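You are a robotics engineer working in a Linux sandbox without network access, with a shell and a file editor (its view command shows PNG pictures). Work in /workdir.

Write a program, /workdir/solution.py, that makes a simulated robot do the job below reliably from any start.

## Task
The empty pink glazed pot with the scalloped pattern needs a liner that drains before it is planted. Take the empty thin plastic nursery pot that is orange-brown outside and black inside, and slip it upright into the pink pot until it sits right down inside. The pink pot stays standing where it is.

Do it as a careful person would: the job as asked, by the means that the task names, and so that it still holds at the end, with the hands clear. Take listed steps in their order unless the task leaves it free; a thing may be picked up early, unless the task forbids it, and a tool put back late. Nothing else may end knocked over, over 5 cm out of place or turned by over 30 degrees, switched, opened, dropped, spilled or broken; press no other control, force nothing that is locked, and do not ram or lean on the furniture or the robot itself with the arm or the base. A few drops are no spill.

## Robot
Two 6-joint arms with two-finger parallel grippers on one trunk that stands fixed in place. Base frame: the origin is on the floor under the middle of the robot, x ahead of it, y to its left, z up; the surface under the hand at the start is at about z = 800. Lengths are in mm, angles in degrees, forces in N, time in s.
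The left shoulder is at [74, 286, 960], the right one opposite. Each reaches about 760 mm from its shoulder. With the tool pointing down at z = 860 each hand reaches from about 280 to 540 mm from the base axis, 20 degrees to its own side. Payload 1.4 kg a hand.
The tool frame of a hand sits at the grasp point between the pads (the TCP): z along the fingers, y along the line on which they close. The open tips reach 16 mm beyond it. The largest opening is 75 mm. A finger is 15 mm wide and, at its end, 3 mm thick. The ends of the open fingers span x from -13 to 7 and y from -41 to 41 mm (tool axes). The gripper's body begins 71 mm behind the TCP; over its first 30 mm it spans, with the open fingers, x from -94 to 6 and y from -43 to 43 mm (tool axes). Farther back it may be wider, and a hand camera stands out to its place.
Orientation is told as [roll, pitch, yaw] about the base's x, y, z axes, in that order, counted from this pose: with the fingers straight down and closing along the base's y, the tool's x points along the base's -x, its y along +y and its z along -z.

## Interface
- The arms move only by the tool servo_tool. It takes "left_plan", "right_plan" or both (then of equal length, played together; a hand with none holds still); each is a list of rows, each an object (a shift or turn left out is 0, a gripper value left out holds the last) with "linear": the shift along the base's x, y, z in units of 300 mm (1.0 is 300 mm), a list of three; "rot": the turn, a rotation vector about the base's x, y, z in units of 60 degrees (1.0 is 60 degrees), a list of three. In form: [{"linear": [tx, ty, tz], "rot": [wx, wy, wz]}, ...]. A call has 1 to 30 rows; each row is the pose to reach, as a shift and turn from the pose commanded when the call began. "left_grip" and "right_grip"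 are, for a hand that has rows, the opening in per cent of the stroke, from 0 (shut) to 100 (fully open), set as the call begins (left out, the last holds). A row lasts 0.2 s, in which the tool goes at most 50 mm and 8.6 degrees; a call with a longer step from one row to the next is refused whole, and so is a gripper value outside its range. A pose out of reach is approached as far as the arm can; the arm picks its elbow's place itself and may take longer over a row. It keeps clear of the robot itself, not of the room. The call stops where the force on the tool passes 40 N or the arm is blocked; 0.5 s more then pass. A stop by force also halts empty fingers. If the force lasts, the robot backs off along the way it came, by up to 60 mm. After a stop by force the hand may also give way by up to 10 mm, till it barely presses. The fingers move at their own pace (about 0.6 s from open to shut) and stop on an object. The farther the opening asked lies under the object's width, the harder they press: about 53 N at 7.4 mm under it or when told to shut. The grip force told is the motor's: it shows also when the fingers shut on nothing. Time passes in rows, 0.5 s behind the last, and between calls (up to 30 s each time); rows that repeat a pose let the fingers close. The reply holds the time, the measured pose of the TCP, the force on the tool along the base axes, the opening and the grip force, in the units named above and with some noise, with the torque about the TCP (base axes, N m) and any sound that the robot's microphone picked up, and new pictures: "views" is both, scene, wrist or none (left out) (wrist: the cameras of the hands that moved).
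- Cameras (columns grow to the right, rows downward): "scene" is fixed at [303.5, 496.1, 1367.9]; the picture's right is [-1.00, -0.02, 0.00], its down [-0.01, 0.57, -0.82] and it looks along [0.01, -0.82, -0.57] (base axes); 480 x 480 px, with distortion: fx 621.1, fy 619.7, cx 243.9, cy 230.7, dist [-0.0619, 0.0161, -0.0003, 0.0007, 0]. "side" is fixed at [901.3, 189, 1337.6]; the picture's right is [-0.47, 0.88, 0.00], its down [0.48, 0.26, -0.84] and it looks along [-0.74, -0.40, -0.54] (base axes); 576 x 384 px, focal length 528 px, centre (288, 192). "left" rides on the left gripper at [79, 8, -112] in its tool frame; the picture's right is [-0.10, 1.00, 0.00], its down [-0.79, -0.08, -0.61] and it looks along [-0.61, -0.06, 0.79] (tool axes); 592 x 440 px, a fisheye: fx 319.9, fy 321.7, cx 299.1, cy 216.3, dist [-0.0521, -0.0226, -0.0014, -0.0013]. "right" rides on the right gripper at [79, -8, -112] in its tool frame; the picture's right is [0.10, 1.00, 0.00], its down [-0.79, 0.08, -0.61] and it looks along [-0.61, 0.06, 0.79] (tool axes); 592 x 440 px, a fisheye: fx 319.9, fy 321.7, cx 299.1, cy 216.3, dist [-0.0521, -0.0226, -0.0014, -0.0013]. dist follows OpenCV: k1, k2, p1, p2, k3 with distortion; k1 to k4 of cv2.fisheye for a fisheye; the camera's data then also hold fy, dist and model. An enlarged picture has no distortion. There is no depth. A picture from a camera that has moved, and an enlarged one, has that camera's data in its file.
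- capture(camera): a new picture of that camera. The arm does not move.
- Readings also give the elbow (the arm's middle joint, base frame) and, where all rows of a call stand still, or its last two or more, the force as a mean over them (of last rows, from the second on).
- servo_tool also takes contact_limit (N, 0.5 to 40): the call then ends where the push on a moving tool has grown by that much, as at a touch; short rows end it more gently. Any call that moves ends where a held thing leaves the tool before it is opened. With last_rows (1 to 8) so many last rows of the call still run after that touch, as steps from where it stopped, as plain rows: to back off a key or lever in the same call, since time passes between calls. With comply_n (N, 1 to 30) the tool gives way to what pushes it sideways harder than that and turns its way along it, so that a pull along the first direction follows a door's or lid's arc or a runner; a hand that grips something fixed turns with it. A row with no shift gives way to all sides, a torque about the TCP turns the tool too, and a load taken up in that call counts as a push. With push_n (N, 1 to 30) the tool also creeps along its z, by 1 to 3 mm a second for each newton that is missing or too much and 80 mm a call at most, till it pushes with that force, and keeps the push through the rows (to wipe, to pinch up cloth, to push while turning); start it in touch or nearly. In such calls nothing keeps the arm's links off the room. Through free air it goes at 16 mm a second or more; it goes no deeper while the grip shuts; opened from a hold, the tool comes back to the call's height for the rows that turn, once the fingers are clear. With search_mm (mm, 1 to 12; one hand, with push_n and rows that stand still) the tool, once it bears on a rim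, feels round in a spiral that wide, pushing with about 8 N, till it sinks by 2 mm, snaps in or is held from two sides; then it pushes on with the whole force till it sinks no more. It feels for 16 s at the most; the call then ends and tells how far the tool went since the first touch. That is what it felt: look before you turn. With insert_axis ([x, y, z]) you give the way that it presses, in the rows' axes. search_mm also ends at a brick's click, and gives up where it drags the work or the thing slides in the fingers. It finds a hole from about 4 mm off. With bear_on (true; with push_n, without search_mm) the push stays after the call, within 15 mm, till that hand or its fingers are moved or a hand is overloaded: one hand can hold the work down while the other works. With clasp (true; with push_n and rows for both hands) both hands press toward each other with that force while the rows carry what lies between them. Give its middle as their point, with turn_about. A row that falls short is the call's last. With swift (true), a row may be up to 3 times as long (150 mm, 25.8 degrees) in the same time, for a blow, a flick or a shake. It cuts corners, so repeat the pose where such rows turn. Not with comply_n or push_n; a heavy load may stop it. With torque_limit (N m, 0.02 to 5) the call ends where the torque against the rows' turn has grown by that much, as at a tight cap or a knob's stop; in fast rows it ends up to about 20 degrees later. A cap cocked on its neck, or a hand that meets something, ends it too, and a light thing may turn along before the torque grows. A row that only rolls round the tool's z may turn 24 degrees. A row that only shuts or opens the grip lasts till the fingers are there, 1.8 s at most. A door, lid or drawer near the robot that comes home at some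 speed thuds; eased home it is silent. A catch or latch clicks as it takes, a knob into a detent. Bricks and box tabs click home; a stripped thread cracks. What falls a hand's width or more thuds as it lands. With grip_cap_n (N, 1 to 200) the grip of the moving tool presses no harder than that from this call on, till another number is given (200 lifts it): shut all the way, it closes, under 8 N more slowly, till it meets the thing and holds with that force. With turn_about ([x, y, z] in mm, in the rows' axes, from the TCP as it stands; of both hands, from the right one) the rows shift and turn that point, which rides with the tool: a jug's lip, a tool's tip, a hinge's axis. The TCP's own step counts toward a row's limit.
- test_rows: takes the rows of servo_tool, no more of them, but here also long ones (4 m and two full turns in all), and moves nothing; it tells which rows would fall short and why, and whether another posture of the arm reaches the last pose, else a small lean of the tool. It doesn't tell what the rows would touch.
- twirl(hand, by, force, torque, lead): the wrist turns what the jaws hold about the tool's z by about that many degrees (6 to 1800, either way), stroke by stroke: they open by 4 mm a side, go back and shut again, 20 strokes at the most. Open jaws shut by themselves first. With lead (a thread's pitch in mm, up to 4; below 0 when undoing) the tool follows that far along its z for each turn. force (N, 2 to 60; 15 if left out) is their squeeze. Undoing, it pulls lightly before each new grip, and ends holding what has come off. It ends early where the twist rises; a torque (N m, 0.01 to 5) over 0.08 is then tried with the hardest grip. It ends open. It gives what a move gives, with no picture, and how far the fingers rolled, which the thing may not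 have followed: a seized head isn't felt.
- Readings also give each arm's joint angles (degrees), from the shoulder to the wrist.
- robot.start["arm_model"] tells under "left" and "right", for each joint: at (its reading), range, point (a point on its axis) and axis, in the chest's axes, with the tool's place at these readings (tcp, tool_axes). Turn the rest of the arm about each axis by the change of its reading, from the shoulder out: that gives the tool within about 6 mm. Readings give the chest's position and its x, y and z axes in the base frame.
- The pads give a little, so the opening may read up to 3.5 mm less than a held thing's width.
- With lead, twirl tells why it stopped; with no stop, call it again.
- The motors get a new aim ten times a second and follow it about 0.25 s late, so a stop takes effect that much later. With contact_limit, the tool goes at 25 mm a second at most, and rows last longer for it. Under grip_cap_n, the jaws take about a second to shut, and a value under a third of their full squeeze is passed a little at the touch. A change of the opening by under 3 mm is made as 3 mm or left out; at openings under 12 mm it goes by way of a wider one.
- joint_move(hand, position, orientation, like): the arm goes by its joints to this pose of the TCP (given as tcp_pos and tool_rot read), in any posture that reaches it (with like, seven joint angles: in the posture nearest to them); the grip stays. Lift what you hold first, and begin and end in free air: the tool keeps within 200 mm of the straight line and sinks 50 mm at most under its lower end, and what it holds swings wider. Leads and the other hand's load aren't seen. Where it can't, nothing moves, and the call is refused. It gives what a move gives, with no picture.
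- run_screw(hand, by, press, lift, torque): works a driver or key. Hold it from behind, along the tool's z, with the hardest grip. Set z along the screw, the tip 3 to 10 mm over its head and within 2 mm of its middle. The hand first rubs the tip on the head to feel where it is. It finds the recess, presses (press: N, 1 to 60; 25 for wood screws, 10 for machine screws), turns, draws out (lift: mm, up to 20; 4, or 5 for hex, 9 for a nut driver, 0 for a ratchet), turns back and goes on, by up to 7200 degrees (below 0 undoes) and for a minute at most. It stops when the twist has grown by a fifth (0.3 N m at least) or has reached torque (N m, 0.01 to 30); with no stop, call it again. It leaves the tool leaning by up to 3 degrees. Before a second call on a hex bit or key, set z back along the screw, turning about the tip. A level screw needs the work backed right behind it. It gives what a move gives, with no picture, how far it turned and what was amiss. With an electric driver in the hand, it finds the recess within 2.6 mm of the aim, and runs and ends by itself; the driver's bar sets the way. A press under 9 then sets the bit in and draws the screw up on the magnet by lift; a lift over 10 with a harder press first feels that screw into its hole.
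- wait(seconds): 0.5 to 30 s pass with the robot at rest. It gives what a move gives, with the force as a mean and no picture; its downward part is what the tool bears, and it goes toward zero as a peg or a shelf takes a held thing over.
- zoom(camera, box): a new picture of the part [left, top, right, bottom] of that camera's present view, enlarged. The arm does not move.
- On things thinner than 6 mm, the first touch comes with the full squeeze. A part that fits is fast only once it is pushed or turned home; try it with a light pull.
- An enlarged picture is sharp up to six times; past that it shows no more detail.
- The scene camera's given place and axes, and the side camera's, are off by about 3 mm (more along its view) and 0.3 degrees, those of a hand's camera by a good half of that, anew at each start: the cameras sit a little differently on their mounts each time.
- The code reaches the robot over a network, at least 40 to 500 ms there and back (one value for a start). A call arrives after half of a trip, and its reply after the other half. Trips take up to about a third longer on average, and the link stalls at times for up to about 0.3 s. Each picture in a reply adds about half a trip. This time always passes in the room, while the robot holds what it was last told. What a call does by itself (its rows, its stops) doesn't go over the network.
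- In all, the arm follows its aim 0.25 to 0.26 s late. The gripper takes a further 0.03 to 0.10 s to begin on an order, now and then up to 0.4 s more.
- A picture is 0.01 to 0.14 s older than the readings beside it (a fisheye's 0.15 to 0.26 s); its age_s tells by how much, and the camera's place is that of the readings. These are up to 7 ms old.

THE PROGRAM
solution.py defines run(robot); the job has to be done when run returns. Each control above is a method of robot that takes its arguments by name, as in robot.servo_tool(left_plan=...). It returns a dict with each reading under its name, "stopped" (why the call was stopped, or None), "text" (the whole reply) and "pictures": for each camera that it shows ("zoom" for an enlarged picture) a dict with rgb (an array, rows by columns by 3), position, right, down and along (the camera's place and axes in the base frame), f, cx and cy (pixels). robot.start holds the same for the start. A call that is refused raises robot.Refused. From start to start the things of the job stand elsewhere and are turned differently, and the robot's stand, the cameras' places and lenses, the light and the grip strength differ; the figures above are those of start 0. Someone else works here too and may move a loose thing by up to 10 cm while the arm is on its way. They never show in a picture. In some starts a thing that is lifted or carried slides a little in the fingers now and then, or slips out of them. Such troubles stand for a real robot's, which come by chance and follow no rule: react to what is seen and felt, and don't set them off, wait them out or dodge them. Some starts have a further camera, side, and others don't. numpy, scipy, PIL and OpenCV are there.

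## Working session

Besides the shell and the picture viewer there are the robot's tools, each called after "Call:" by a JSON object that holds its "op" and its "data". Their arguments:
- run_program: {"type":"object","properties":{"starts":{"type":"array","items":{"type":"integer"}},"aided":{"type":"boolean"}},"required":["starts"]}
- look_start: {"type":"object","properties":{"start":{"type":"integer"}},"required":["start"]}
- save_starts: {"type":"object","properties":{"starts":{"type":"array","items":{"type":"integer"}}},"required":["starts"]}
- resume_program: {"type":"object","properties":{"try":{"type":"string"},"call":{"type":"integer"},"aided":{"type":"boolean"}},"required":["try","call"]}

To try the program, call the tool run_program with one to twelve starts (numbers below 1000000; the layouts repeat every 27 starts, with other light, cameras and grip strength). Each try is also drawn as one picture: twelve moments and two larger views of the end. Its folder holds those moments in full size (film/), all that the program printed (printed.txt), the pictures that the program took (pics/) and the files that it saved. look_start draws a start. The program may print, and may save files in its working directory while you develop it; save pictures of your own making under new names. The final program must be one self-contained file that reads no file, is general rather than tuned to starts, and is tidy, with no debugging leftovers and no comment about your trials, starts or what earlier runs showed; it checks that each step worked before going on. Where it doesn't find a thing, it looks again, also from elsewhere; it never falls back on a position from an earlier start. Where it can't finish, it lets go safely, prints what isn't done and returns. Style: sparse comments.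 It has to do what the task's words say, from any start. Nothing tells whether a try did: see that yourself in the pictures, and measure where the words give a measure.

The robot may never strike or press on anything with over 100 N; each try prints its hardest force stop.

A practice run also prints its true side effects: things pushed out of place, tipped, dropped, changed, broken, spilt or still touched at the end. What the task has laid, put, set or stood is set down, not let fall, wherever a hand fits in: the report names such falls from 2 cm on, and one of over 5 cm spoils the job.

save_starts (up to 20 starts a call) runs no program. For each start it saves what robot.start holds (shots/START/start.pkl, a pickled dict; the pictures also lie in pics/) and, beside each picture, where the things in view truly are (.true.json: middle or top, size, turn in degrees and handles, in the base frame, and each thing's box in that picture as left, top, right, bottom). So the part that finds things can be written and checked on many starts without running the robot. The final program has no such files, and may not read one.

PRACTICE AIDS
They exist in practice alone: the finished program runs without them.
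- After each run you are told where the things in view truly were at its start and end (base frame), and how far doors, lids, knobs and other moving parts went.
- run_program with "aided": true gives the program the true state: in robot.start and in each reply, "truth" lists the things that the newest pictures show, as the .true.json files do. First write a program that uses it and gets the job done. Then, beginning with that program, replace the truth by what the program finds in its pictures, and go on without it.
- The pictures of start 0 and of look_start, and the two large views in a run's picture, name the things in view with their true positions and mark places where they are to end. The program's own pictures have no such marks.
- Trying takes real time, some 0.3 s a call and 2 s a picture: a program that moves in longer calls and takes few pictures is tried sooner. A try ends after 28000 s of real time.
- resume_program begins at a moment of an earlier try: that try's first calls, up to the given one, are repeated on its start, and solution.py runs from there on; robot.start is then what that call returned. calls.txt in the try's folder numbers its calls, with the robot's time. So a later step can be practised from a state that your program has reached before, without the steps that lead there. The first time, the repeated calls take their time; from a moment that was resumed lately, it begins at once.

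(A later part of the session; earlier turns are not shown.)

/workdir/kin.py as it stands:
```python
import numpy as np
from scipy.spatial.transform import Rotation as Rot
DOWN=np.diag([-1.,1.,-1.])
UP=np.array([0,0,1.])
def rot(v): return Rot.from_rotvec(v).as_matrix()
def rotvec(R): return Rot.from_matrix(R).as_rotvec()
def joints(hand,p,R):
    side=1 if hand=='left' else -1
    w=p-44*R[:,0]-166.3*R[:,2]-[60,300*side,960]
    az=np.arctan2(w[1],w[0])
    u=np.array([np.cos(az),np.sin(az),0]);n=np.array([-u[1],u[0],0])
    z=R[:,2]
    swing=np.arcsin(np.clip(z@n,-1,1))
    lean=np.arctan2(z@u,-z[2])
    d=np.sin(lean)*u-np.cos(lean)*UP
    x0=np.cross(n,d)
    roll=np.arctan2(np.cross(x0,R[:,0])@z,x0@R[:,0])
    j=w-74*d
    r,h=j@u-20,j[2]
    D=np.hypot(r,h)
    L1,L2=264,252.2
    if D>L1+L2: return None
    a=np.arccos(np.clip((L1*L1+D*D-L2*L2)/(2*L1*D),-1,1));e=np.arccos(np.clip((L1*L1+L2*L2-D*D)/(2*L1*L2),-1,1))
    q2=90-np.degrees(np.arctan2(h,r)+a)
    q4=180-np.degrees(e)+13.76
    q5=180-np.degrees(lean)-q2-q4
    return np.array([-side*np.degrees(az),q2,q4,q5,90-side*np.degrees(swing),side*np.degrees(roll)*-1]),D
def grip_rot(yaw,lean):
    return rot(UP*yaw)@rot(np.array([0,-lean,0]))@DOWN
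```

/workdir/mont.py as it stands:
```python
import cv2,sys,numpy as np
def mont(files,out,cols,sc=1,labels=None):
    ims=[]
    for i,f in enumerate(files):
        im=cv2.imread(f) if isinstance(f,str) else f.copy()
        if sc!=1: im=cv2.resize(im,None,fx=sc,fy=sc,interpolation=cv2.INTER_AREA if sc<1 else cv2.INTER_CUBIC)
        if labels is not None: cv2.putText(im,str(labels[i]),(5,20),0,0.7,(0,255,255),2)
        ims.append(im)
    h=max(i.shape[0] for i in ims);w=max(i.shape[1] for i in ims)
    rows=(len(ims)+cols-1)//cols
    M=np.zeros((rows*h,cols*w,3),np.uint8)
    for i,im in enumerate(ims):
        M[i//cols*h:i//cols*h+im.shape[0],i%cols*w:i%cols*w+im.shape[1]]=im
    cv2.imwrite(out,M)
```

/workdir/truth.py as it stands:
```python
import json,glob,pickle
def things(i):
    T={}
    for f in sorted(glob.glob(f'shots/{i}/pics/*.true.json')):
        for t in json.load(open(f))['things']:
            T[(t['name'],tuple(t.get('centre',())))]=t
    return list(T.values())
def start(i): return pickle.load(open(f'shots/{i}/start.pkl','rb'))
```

Call:
{"op": "run_program", "data": {"starts": [3], "aided": true}}

```text
start 3: the program ran to its end; ended at 39 s after 48 calls; force stops 0; side effects: none; picture: runs/003_start3/film.png
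truly, at the start (base frame, mm): brown nursery pot middle [440.0, -36.0, 859.0], turned -92.0 degrees; glazed pot middle [396.0, 148.0, 858.0], turned -11.0 degrees; tool drawer middle [466.0, 100.0, 705.0], slid to 0.0 (shut 0.0, open 320.0); cocoon plant leaf middle [578.0, 22.0, 805.0], turned 40.0 degrees; shrivelled leaf middle [593.0, -132.0, 803.0], turned -55.0 degrees; cocoon plant leaf middle [633.0, 91.0, 805.0], turned -70.0 degrees; sprung prong of the tweezer spoon middle [615.0, 311.0, 805.0], turned to -0.0 degrees (shut 0.0, open 15.0); cocoon plant leaf middle [622.0, -53.0, 805.0], turned -140.0 degrees; cream glazed pot middle [625.0, -285.0, 858.0], turned -90.0 degrees
truly, at the end (base frame, mm): brown nursery pot middle [391.0, 146.0, 867.0], turned -70.0 degrees; pink pot top [396.0, 148.0, 808.0], turned -11.0 degrees; glazed pot middle [396.0, 148.0, 858.0], turned -11.0 degrees; cocoon plant leaf middle [578.0, 22.0, 805.0], turned 40.0 degrees; tool drawer middle [466.0, 100.0, 705.0], slid to 0.0 (shut 0.0, open 320.0); cocoon plant leaf middle [633.0, 91.0, 805.0], turned -70.0 degrees; cocoon plant leaf middle [622.0, -53.0, 805.0], turned -140.0 degrees; cloth drawer middle [467.0, -433.0, 705.0], slid to 0.0 (shut 0.0, open 320.0); shrivelled leaf middle [593.0, -132.0, 803.0], turned -55.0 degrees; sprung prong of the tweezer spoon middle [615.0, 311.0, 805.0], turned to -0.0 degrees (shut 0.0, open 15.0); pebble cup middle [625.0, -445.0, 838.0], turned -90.0 degrees; tweezer spoon middle [631.0, 335.0, 805.0], turned 70.0 degrees; cream glazed pot middle [625.0, -285.0, 858.0], turned -90.0 degrees
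truly, parts that move: tool drawer slides from 0 (shut) to 320 (open) mm: 0 at the start, 0 to 0 on the way, 0 at the end; sprung prong of the tweezer spoon turns from 0 (shut) to 15 (open) degrees: -0 at the start, -0 to -0 on the way, -0 at the end; cloth drawer slides from 0 (shut) to 320 (open) mm: 0 at the start, 0 to 0 on the way, 0 at the end
87.0], 9), ('glazed pot', [396.0, 148.0, 858.0], 0)]
left to [ 405.6  -75.  1064. ] err [ 0.5 -0.2 10.5] [-0.9 -0.8 -0. ] F [-3.1, 3.5, -1.8] w 7.8 35.5 None
high left [('brown nursery pot', [437.0, -41.0, 1015.0], 6), ('glazed pot', [396.0, 148.0, 858.0], 0)]
high scene [('brown nursery pot', [437.0, -41.0, 1015.0], 6), ('glazed pot', [396.0, 148.0, 858.0], 0)]
high side [('brown nursery pot', [437.0, -41.0, 1015.0], 6), ('glazed pot', [396.0, 148.0, 858.0], 0)]
left to [ 374.6  100.6 1062. ] err [ 0.3 -2.4 -5.4] [ 0.6  0.6 -0.1] F [5.7, -3.4, 4.9] w 7.8 35.9 None
over left [('brown nursery pot', [392.0, 144.0, 999.0], 7), ('glazed pot', [396.0, 148.0, 858.0], 0)]
over scene [('brown nursery pot', [392.0, 144.0, 999.0], 7), ('glazed pot', [396.0, 148.0, 858.0], 0)]
over side [('brown nursery pot', [392.0, 144.0, 999.0], 7), ('glazed pot', [396.0, 148.0, 858.0], 0)]
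left to [ 374.6  100.6 1007. ] err [-0.2 -0.9  0.5] [-0.1 -0.1  0.1] F [2.6, -3.4, 2.5] w 7.1 31.2 None
half left [('brown nursery pot', [386.0, 142.0, 945.0], 6), ('glazed pot', [396.0, 148.0, 858.0], 0)]
half scene [('brown nursery pot', [386.0, 142.0, 945.0], 6), ('glazed pot', [396.0, 148.0, 858.0], 0)]
half side [('brown nursery pot', [386.0, 142.0, 945.0], 6), ('glazed pot', [396.0, 148.0, 858.0], 0)]
left to [374.6 100.6 935. ] err [1.4 1.5 6.2] [-0.2 -1.1  0.1] F [0.8, -0.3, 2.3] w 6.5 29.1 None
in left [('brown nursery pot', [388.0, 143.0, 877.0], 5), ('glazed pot', [396.0, 148.0, 858.0], 0)]
in scene [('brown nursery pot', [388.0, 143.0, 877.0], 5), ('glazed pot', [396.0, 148.0, 858.0], 0)]
in side [('brown nursery pot', [388.0, 143.0, 877.0], 5), ('glazed pot', [396.0, 148.0, 858.0], 0)]
left to [376.  102.1 941.2] err [-1.1 -0.5 -1.5] [-0.1  0.3 -0.1] F [1.2, -1.7, 0.8] w 29.4 0.0 None
open left [('brown nursery pot', [391.0, 146.0, 867.0], 0), ('glazed pot', [396.0, 148.0, 858.0], 0)]
open scene [('brown nursery pot', [391.0, 146.0, 867.0], 0), ('glazed pot', [396.0, 148.0, 858.0], 0)]
open side [('brown nursery pot', [391.0, 146.0, 867.0], 0), ('glazed pot', [396.0, 148.0, 858.0], 0)]
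left to [374.6 100.6 997. ] err [-0.8  1.1 -7.7] [ 0.4  0.8 -0.2] F [-3.9, 1.7, -3.7] w 29.4 0.1 None
up left [('brown nursery pot', [391.0, 146.0, 867.0], 0), ('glazed pot', [396.0, 148.0, 858.0], 0)]
up scene [('brown nursery pot', [391.0, 146.0, 867.0], 0), ('glazed pot', [396.0, 148.0, 858.0], 0)]
up side [('brown nursery pot', [391.0, 146.0, 867.0], 0), ('glazed pot', [396.0, 148.0, 858.0], 0)]
```

```bash
cd /workdir; ls runs/003_start3 runs/003_start3/pics | head -80 | tr '\n' ' '; head -c 3500 runs/003_start3/printed.txt | cut -c1-260; python3 -c "
import pickle
from mont import *
L=pickle.load(open('runs/003_start3/log.pkl','rb'))
ims=[(t,r['pictures'][c]['rgb'][...,::-1]) for t,c,r in L if c=='left']
mont([i for t,i in ims][:9],'v/a.png',3,1,[t for t,i in ims])
ims=[(t,r['pictures']['zoom']['rgb'][...,::-1]) for t,c,r in L if t.startswith('zoom')]
mont([i for t,i in ims],'v/b.png',2,1)
"
```

```text
runs/003_start3: calls.txt film film.png log.pkl pics printed.txt solution.py  runs/003_start3/pics: 000_left.json 000_left.png 000_right.json 000_right.png 000_scene.json 000_scene.png 000_side.json 000_side.png 002_zoom.json 002_zoom.png 003_zoom.json 003_zoom.png 004_zoom.json 004_zoom.png 005_zoom.json 005_zoom.png 008_left.json 008_left.png 010_left.json 010_left.png 011_scene.json 011_scene.png 012_side.json 012_side.png 014_left.json 014_left.png 015_scene.json 015_scene.png 016_side.json 016_side.png 020_left.json 020_left.png 021_scene.json 021_scene.png 022_side.json 022_side.png 024_left.json 024_left.png 025_scene.json 025_scene.png 026_side.json 026_side.png 028_left.json 028_left.png 029_scene.json 029_scene.png 030_side.json 030_side.png 032_left.json 032_left.png 033_scene.json 033_scene.png 034_side.json 034_side.png 036_left.json 036_left.png 037_scene.json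 037_scene.png 038_side.json 038_side.png 040_left.json 040_left.png 041_scene.json 041_scene.png 042_side.json 042_side.png 044_left.json 044_left.png 045_scene.json 045_scene.png right to [ 260. -450. 1000.] err [-2.2  0.8  0.1] [-0.2  0.1 -0.1] F [-2.9, 3.9, -2.0] w 75.0 0.0 None
5.91 times; it has an f, cx and cy of its own {'position': array([ 907.2, -788.1, 1979. ]), 'right': array([0.8, 0.6, 0. ]), 'down': array([ 0.4, -0.6, -0.7]), 'along': array([-0.4,  0.6, -0.7]), 'f': 3116.4, 'cx': 1.5, 'cy': 141.8, 'age_s': 0.088, 'rgb': (384
left to [ 358.3  -33.2 1019.1] err [-1.7  2.3  2.3] [-0.1  0.4  0.4] F [-3.7, 4.8, -2.8] w 75.0 0.1 None
far left [('brown nursery pot', [440.0, -36.0, 859.0], 0), ('glazed pot', [396.0, 148.0, 858.0], 0)]
left to [405.6 -75.  969. ] err [-2.2 -0.2 -1.5] [ 0.4 -0.1  0.1] F [-4.2, 4.3, -1.6] w 75.0 0.0 None
hover left [('brown nursery pot', [440.0, -36.0, 859.0], 0), ('glazed pot', [396.0, 148.0, 858.0], 0)]
hover scene [('brown nursery pot', [440.0, -36.0, 859.0], 0), ('glazed pot', [396.0, 148.0, 858.0], 0)]
hover side [('brown nursery pot', [440.0, -36.0, 859.0], 0), ('glazed pot', [396.0, 148.0, 858.0], 0)]
left to [405.6 -75.  919. ] err [ 3.2 -3.3  7.8] [-0.7 -0.7 -0.2] F [-0.7, -1.0, 1.8] w 75.0 0.1 None
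down left [('brown nursery pot', [440.0, -36.0, 859.0], 0), ('glazed pot', [396.0, 148.0, 858.0], 0)]
down scene [('brown nursery pot', [440.0, -36.0, 859.0], 0), ('glazed pot', [396.0, 148.0, 858.0], 0)]
down side [('brown nursery pot', [440.0, -36.0, 859.0], 0), ('glazed pot', [396.0, 148.0, 858.0], 0)]
left to [408.8 -78.3 926.8] err [ 0.6  0.1 -3.7] [-0.2  0.2 -0.1] F [-2.5, 0.9, 1.2] w 7.8 36.1 None
shut left [('brown nursery pot', [440.0, -45.0, 863.0], 7), ('glazed pot', [396.0, 148.0, 858.0], 0)]
shut scene [('brown nursery pot', [440.0, -45.0, 863.0], 7), ('glazed pot', [396.0, 148.0, 858.0], 0)]
shut side [('brown nursery pot', [440.0, -45.0, 863.0], 7), ('glazed pot', [396.0, 148.0, 858.0], 0)]
left to [405.6 -75.  959. ] err [ -0.7   2.7 -12.4] [ 1.2  1.  -0.1] F [-4.0, 4.0, -3.3] w 7.8 35.4 None
lift left [('brown nursery pot', [434.0, -36.0, 887.0], 9), ('glazed pot', [396.0, 148.0, 858.0], 0)]
lift scene [('brown nursery pot', [434.0, -36.0, 887.0], 9), ('glazed pot', [396.0, 148.0, 858.0], 0)]
lift side [('brown nursery pot', [434.0, -36.0, 887.0], 9), ('glazed pot', [396.0, 148.0, 858.0], 0)]
left to [ 405.6  -75.  1064. ] err [ 0.5 -0.2 10.5] [-0.9 -0.8 -0. ] F [-3.1, 3.5, -1.8] w 7.8 35.5 None
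high left [('brown nursery pot', [437.0, -41.0, 1015.0], 6), ('glazed pot', [396.0, 148.0, 858.0], 0)]
high scene [('brown nursery pot', [437.0, -41.0, 1015.0], 6), ('glazed pot', [396.0, 148.0, 858.0], 0)]
high side [('brown nursery pot', [437.0, -41.0, 1015.0], 6), ('glazed pot', [396.0, 148.0, 858.0], 0)]
left to [ 374.6  100.6 1062. ] err [ 0.3 -2.4 -5.4] [ 0.6  0.6 -0.1] F [5.7, -3.4, 4.9] w 7.8 35.9 None
over left [('brown nursery pot', [392.0, 144.0, 999.0], 7), ('glazed pot', [396.0, 148.0, 858.0], 0)]
over scene [('brown nursery pot', [392.0, 144.0, 999.0], 7), ('glazed pot', [396.0, 148.0, 858.0], 0)]
over side [('brown nursery pot', [392.0, 144.0, 999.0], 7), ('glazed pot', [396.0, 148.0, 858.0], 0)]
left to [ 374.6  100.6 1007. ] err [-0.2 -0.9  0.5] [-0.1 -0.1  0.1] F [2.6, -3.4, 2.5] w 7.1 31.2 None
half left [('brown nursery pot', [386.0, 142.0, 945.0], 6), ('glazed pot', [396.0, 148.0, 858.0], 0)]
half scene [('brown nursery pot', [386.0, 142.0, 945.0], 6), ('glazed pot', [396.0, 148.0, 858.0], 0)]
half side [('brown nursery pot', [386.0, 142.0, 945.0], 6), ('glazed pot', [396.0, 148.0, 858.0], 0)]
left to [374.6 100.6 935. ] err [1.4 1.5 6
```

View /workdir/v/a.png

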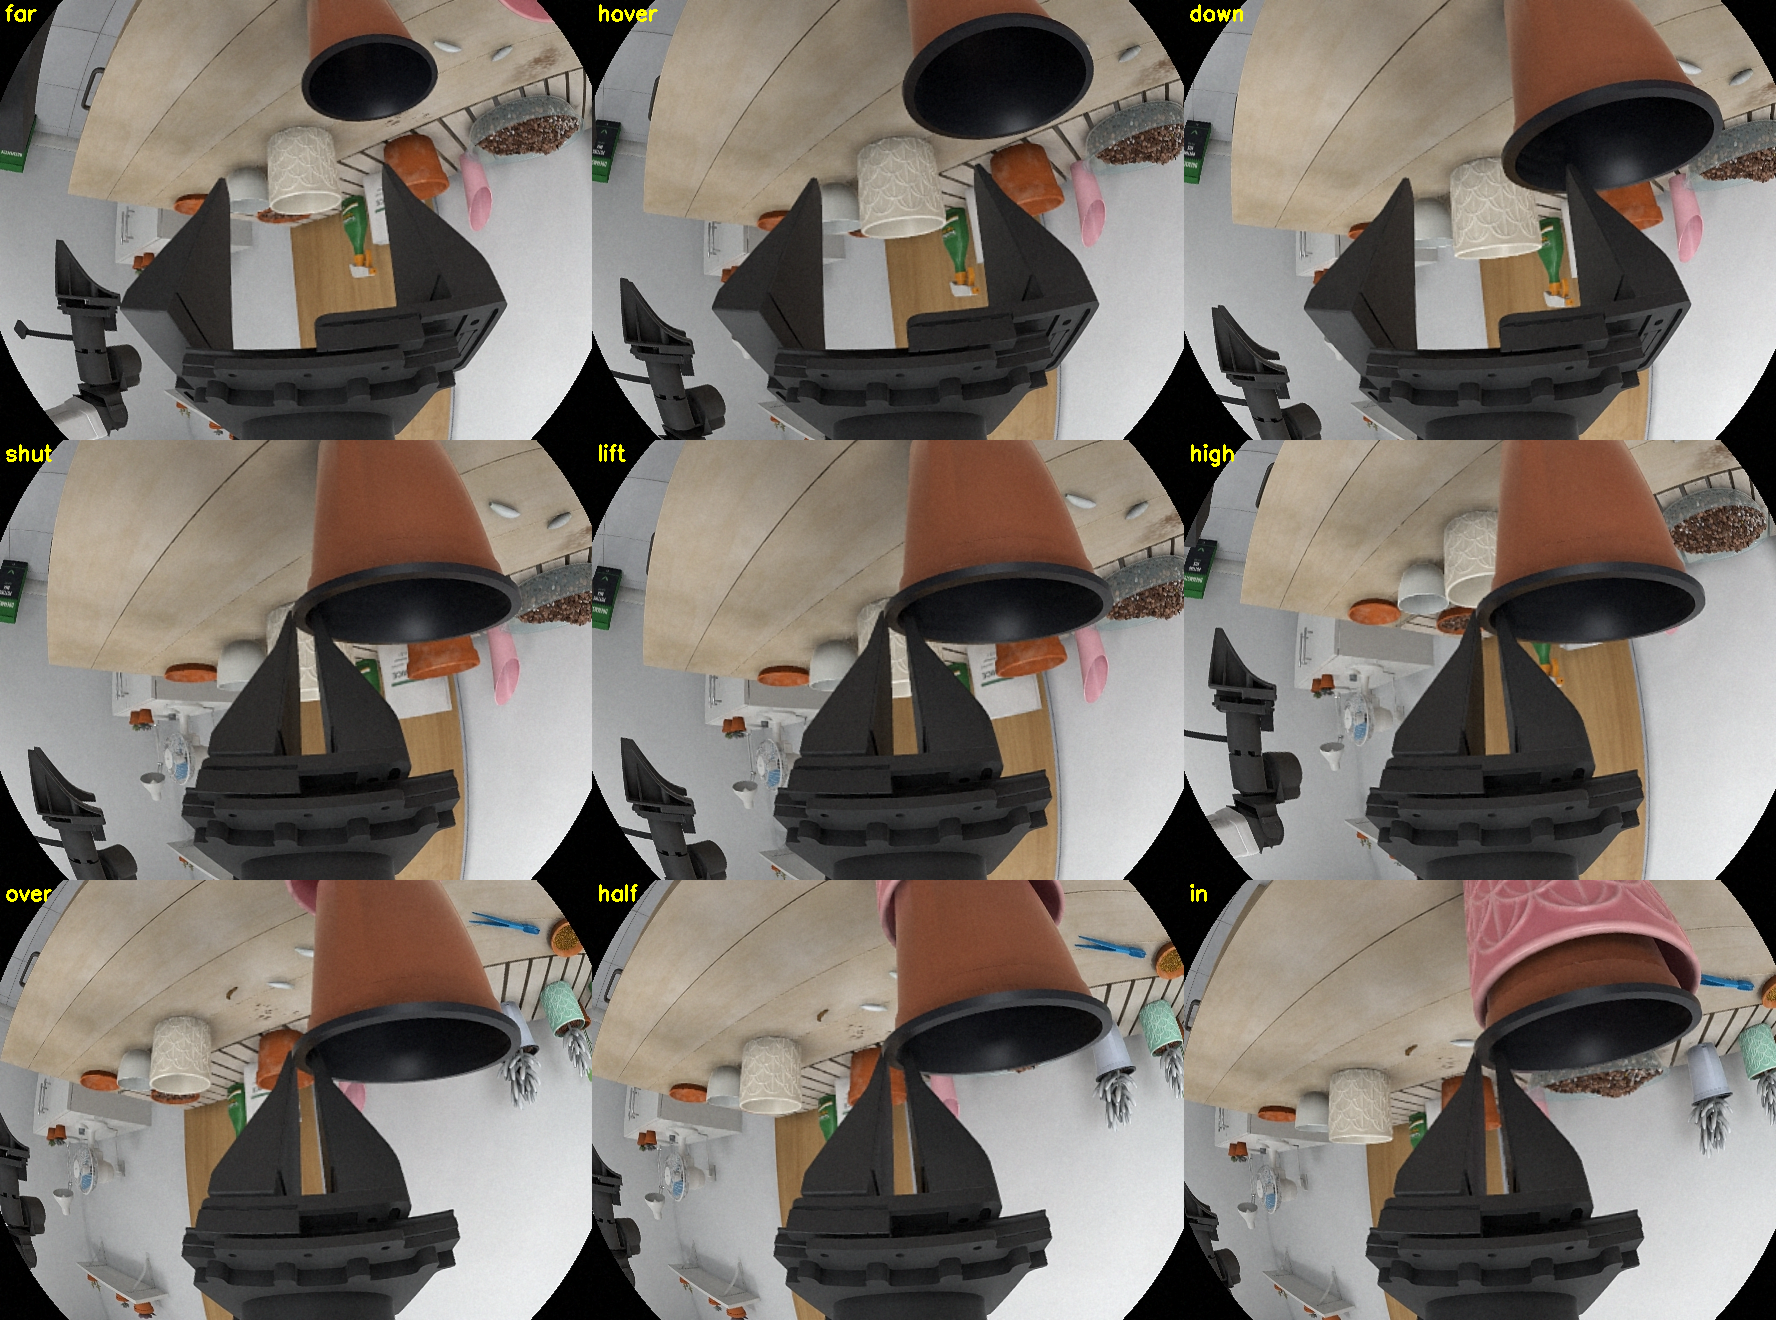

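View /workdir/v/b.png

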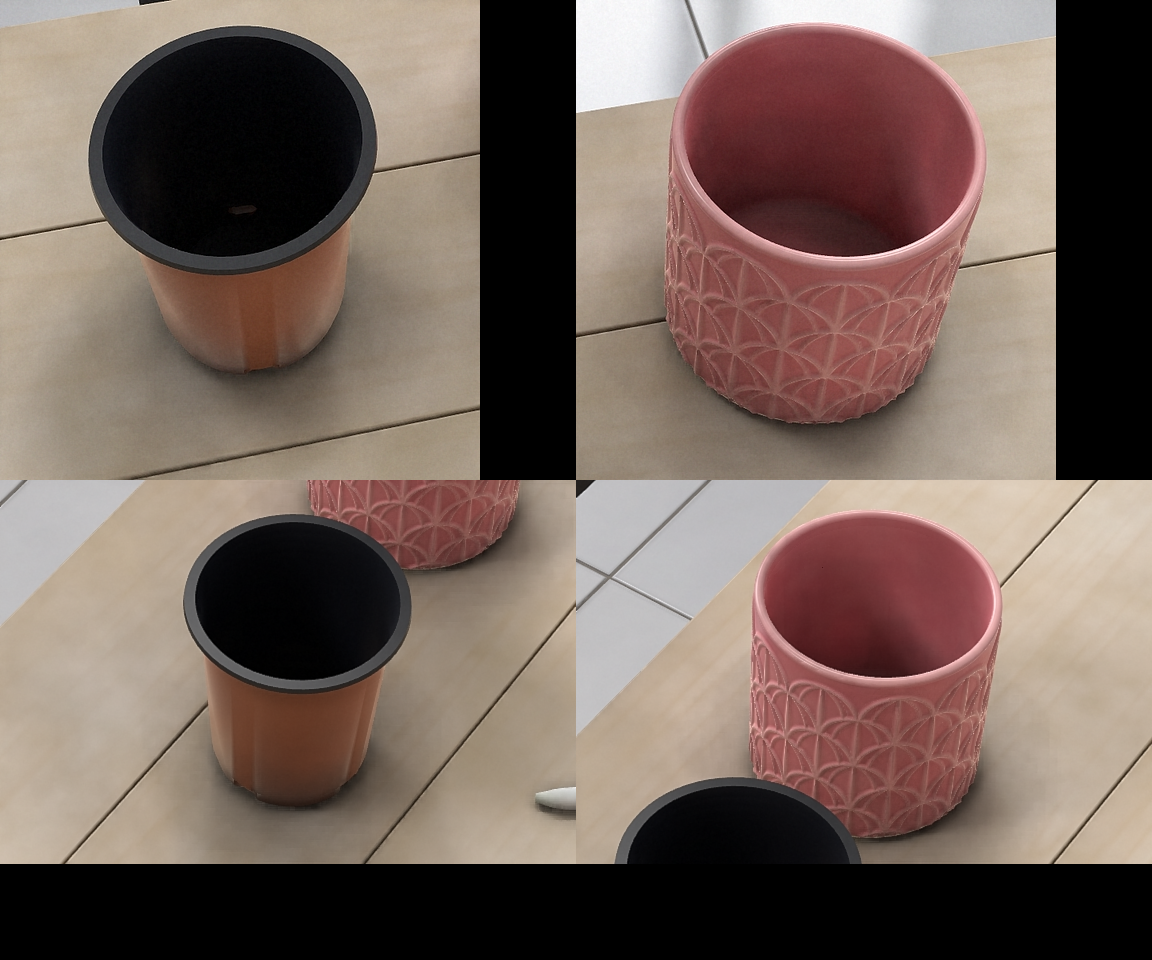

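```bash
cd /workdir; cat > cam.py <<'E'
import numpy as np, cv2
def project(p,X):
    d=X-p['position']
    x,y,z=d@p['right'],d@p['down'],d@p['along']
    k=p.get('dist')
    if p.get('model')=='fisheye':
        r=np.hypot(x,y)+1e-9;t=np.arctan2(r,z);t2=t*t
        s=t*(1+t2*(k[0]+t2*(k[1]+t2*(k[2]+t2*k[3]))))/r
        a,b=x*s,y*s
    else:
        a,b=x/z,y/z
        if k is not None:
            r2=a*a+b*b;s=1+r2*(k[0]+r2*(k[1]+r2*k[4]))
            a,b=a*s+2*k[2]*a*b+k[3]*(r2+2*a*a),b*s+k[2]*(r2+2*b*b)+2*k[3]*a*b
    return np.stack([p['cx']+p['f']*a,p['cy']+p.get('fy',p['f'])*b],-1)
E
cat > colstat.py <<'E'
from truth import *
from cam import *
rows={k:[] for k in('wood','pinkout','pinkin','orange','black','flange')}
def samp(p,X,nrm=None):
    if nrm is not None:
        v=p['position']-X;v/=np.linalg.norm(v,axis=1)[:,None];X=X[(v*nrm).sum(1)>0.35]
    uv=project(p,X).round().astype(int);h,w=p['rgb'].shape[:2]
    ok=(uv[:,0]>=0)&(uv[:,0]<w)&(uv[:,1]>=0)&(uv[:,1]<h)
    return cv2.GaussianBlur(p['rgb'],(0,0),0.8)[uv[ok,1],uv[ok,0]].astype(float)+1
rng=np.random.default_rng(0)
img=np.full((700,1400,3),255,np.uint8)
cols=dict(wood=(0,160,0),pinkout=(255,0,255),pinkin=(255,0,0),orange=(0,128,255),black=(0,0,0),flange=(128,128,128))
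for i in range(40):
    s=start(i);T={t['name']:t for t in things(i)}
    N=np.array(T['brown nursery pot']['centre']);P=np.array(T['glazed pot']['centre'])
    for c in('scene','side','left'):
        p=s['pictures'][c]
        W=samp(p,np.c_[rng.uniform(350,600,600),rng.uniform(-250,300,600),np.full(600,800)])
        L=W.sum(1);W2=W[L>np.percentile(L,50)];w=np.median(W2,0)
        if c=='left' and i%4:continue
        a=rng.uniform(0,6.3,300);n=np.c_[np.cos(a),np.sin(a),0*a];h=rng.uniform(15,95,300);r=rng.uniform(0,1,300)**.5
        D=dict(wood=W[:100],pinkout=samp(p,P*[1,1,0]+n*59+np.outer(800+h,[0,0,1]),n),pinkin=samp(p,P*[1,1,0]+n*(r*45)[:,None]+[0,0,917])[:100],
          orange=samp(p,N*[1,1,0]+n*(38+h/119*11)[:,None]+np.outer(800+h,[0,0,1]),n),black=samp(p,N*[1,1,0]+n*(r*42)[:,None]+[0,0,919])[:100])
        if i<8: print(i,c,w)
        for k,v in D.items():
            q=np.log(v/w);rows[k].append(q)
            for x in q[:60]:
                if k!='black':cv2.circle(img,(int(200+(x[0]-x[1])*450),int(350-(x[2]-x[1])*450)),1,cols[k],-1)
                cv2.circle(img,(int(900+(x[0]-x[1])*450),int(100-x[0]*150)),1,cols[k],-1)
for x in np.arange(-.4,1.1,.2):
    for o in(200,900):cv2.line(img,(int(o+x*450),0),(int(o+x*450),700),(200,200,200));cv2.putText(img,'%.1f'%x,(int(o+x*450),690),0,.4,(0,0,0))
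for y in np.arange(-.6,.8,.2):cv2.line(img,(0,int(350-y*450)),(690,int(350-y*450)),(200,200,200));cv2.putText(img,'%.1f'%y,(0,int(350-y*450)),0,.4,(0,0,0))
for y in np.arange(-3.5,.8,.5):cv2.line(img,(710,int(100-y*150)),(1400,int(100-y*150)),(200,200,200));cv2.putText(img,'%.1f'%y,(710,int(100-y*150)),0,.4,(0,0,0))
cv2.imwrite('v/a.png',img)
E
python3 colstat.py | head -12
python3 - <<'E'
import pickle,numpy as np,cv2
from cam import *
from mont import *
L=pickle.load(open('/workdir/runs/003_start3/log.pkl','rb'))
ims=[]
for t,c,r in L[:4]:
    p=r['pictures']['zoom'];im=cv2.resize(p['rgb'][...,::-1],None,fx=1.7,fy=1.7,interpolation=cv2.INTER_CUBIC)
    a=np.linspace(0,6.283,60);n=np.c_[np.cos(a),np.sin(a),0*a]
    C,prof=(([440,-36,0],[(55,919),(49,919),(55,916.5),(43,850),(37,802)]) if 'nurs' in t else ([396,148,0],[(59.5,914.5),(55,915),(60,850),(58,820),(52,805)]))
    for rr,z in prof:
        for u in project(p,np.array(C)+n*rr+[0,0,z]): cv2.circle(im,tuple(int(x) for x in (u+.5)*1.7),1,(0,255,0),-1)
    ims.append(im[:,(170 if c=='side' else 0):(820 if c=='side' else 700)])
mont(ims,'v/b.png',2)
E
```

```text
0 scene [186.  174.5 162. ]
0 side [176.5 169.5 162. ]
0 left [182. 169. 158.]
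1 scene [165. 153. 137.]
1 side [208. 196. 178.]
2 scene [209. 199. 184.]
2 side [185.  173.5 156. ]
3 scene [185.5 171.5 153. ]
3 side [176. 161. 143.]
4 scene [189. 177. 160.]
4 side [148. 136. 117.]
4 left [188. 171. 150.]
```

View /workdir/v/a.png

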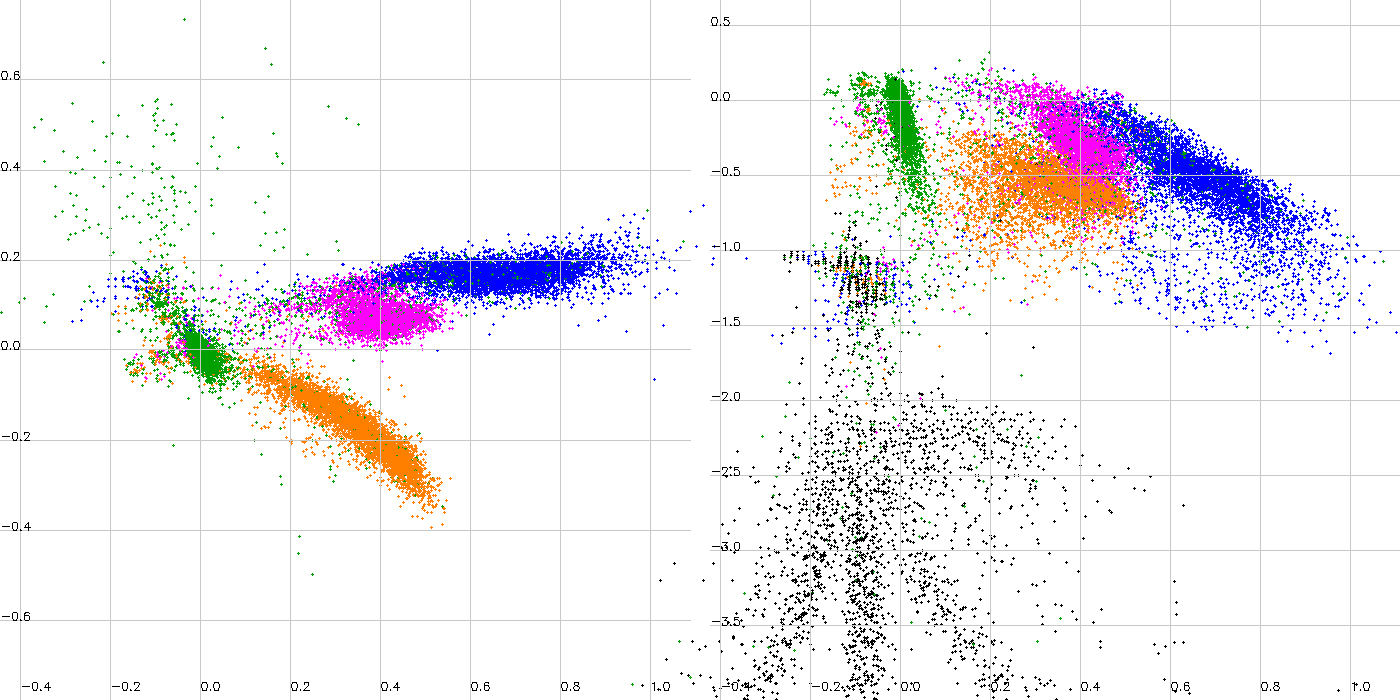

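View /workdir/v/b.png

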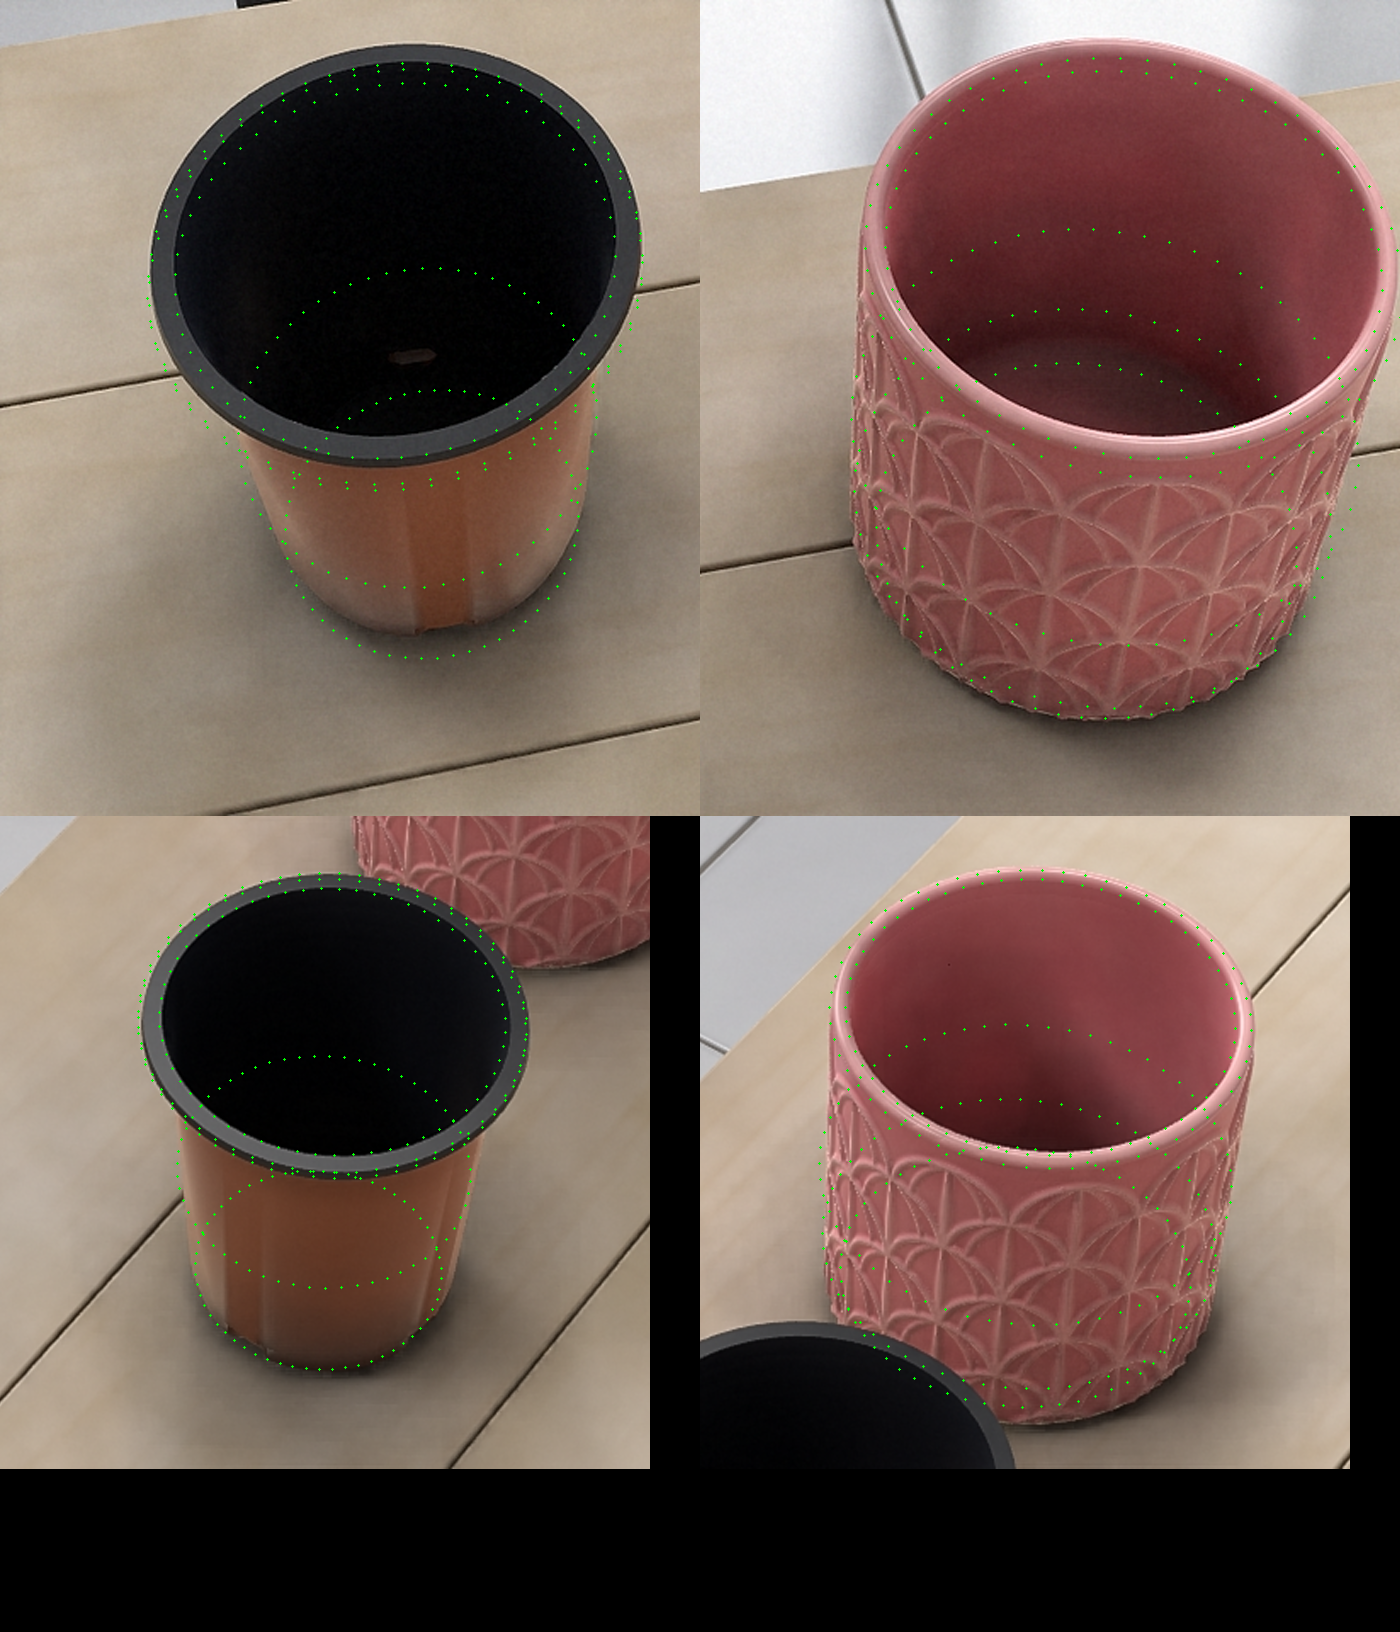

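```bash
cd /workdir; cat kin.py > solution.py; cat >> solution.py <<'E'
import pickle
np.set_printoptions(precision=1,suppress=True,linewidth=150)
class B:
    def __init__(s,robot):
        s.robot=robot; s.r=robot.start; s.log=[]
        s.cmd={h:s.pose(h) for h in('left','right')}
        s.T={t['name']:t for t in robot.start['truth']}
    def pose(s,h):
        return np.array(s.r[h+'_tcp_pos']),Rot.from_euler('xyz',s.r[h+'_tool_rot'],degrees=True).as_matrix()@DOWN
    def move(s,h,p,R,grip=None,step=25,hold=1,**kw):
        p0,R0=s.cmd[h]
        dp=p-p0;w=np.degrees(rotvec(R@R0.T))
        n=int(min(24,np.ceil(max(np.linalg.norm(dp)/step,np.linalg.norm(w)/6,1))))
        rows=[{'linear':list(dp*k/n/300),'rot':list(w*k/n/60)} for k in range(1,n+1)]
        rows+=[rows[-1]]*hold
        a={h+'_plan':rows}
        if grip is not None: a[h+'_grip']=grip
        s.r=s.robot.servo_tool(**a,**kw)
        q,Q=s.pose(h)
        s.cmd[h]=(q,Q) if s.r['stopped'] else (p,R)
        print('   ',h,p,'off',q-p,np.degrees(rotvec(Q@R.T)),'F',s.r[h+'_ft_force'],'w',s.r[h+'_width'],s.r[h+'_gripper_force'],s.r['stopped'] or '', s.r['text'].split('sound')[1][:80] if 'sound' in s.r['text'] else '')
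    def settle(s,h,p,R):
        for k in range(3):
            q,Q=s.pose(h)
            if np.linalg.norm(q-p)<2:break
            c,C=s.cmd[h]
            s.move(h,c+0.8*(p-q),C)
    def look(s,tag,h,C,rad=170):
        rs={h:s.robot.capture(camera=h)}
        for c in ('scene','side'):
            p=s.robot.start['pictures'].get(c)
            if p is None or C is None: continue
            X=C-p['position'];z=X@p['along'];H,W=p['rgb'].shape[:2]
            u,v=p['cx']+p['f']*(X@p['right'])/z,p['cy']+p['f']*(X@p['down'])/z;d=p['f']*rad/z
            try: rs[c]=s.robot.zoom(camera=c,box=[int(max(0,u-d)),int(max(0,v-d)),int(min(W,u+d)),int(min(H,v+d))])
            except s.robot.Refused as e: print(e)
        for r in rs.values(): s.T.update({t['name']:t for t in r['truth']})
        s.log.append((tag,h,s.r,rs,dict(s.T)))
        print(tag,s.r['time'],[(t['centre'],t['tilt']) for t in (s.T['brown nursery pot'],s.T['glazed pot'])])
        pickle.dump(s.log,open('log.pkl','wb'))
        return np.array(s.T['brown nursery pot']['centre'][:2]+[919.]),np.array(s.T['glazed pot']['centre'][:2]+[917.])
def run(robot):
    b=B(robot)
    T=b.T
    rng=np.random.default_rng(int(robot.start['pictures']['scene']['position'][0]*10)%1000)
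    N=np.array(T['brown nursery pot']['centre'][:2]+[919.]);P=np.array(T['glazed pot']['centre'][:2]+[917.])
    b.move('right',np.array([260,-450,1000.]),DOWN,step=40)
    h='left'
    base=np.array([60,300,0])
    side=rng.choice([-1,1]);depth=rng.choice([14,22]);cap=float(rng.choice([15,200]))
    def gp(C,z):
        yaw=np.arctan2(*(C-base)[1::-1]);R=grip_rot(yaw,lean)
        t=np.cross(R[:,1],UP)
        R=rot(t*np.radians(-5.5*side))@R
        return C+side*51*R[:,1]*[1,1,0]+UP*(z+16-depth),R
    for lean in np.radians([25,30,35,40,45]):
        js=[joints(h,*gp(C,z)) for C,z in((N,50),(P,150))]
        if all(j is not None and j[1]<505 for j in js):break
    print('side',side,'depth',depth,'cap',cap,'lean',np.degrees(lean))
    g,R=gp(N,55)
    b.move(h,g,R,grip=60);N,P=b.look('hover',h,N-UP*50)
    g2,R=gp(N,55)
    if np.linalg.norm(g-g2)>3: b.move(h,g2,R);N,P=b.look('hover',h,N-UP*50)
    g,R=gp(N,0)
    b.move(h,g,R,step=12);b.settle(h,g,R);b.look('down',h,None)
    b.move(h,*b.cmd[h],grip=0,grip_cap_n=cap,hold=6);b.look('shut',h,None)
    b.move(h,*gp(N,30),step=15);_,P=b.look('lift',h,N)
    d=(N-P)/np.linalg.norm(N-P)
    b.move(h,*gp(P+d*150,30),step=20)
    b.move(h,*gp(P+d*150,145),step=20);_,P=b.look('high',h,P+d*75+UP*30,200)
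    b.move(h,*gp(P,150),step=20);_,P=b.look('over',h,P+UP*30)
    b.move(h,*gp(P,80),step=10,contact_limit=10);b.look('half',h,P)
    b.move(h,*gp(P,8),step=10,contact_limit=6);b.look('in',h,P)
    b.move(h,*b.cmd[h],grip=40,hold=3)
    b.move(h,*gp(P,70),step=20);b.look('up',h,P-UP*40)
E
```

```text
(no output)
```

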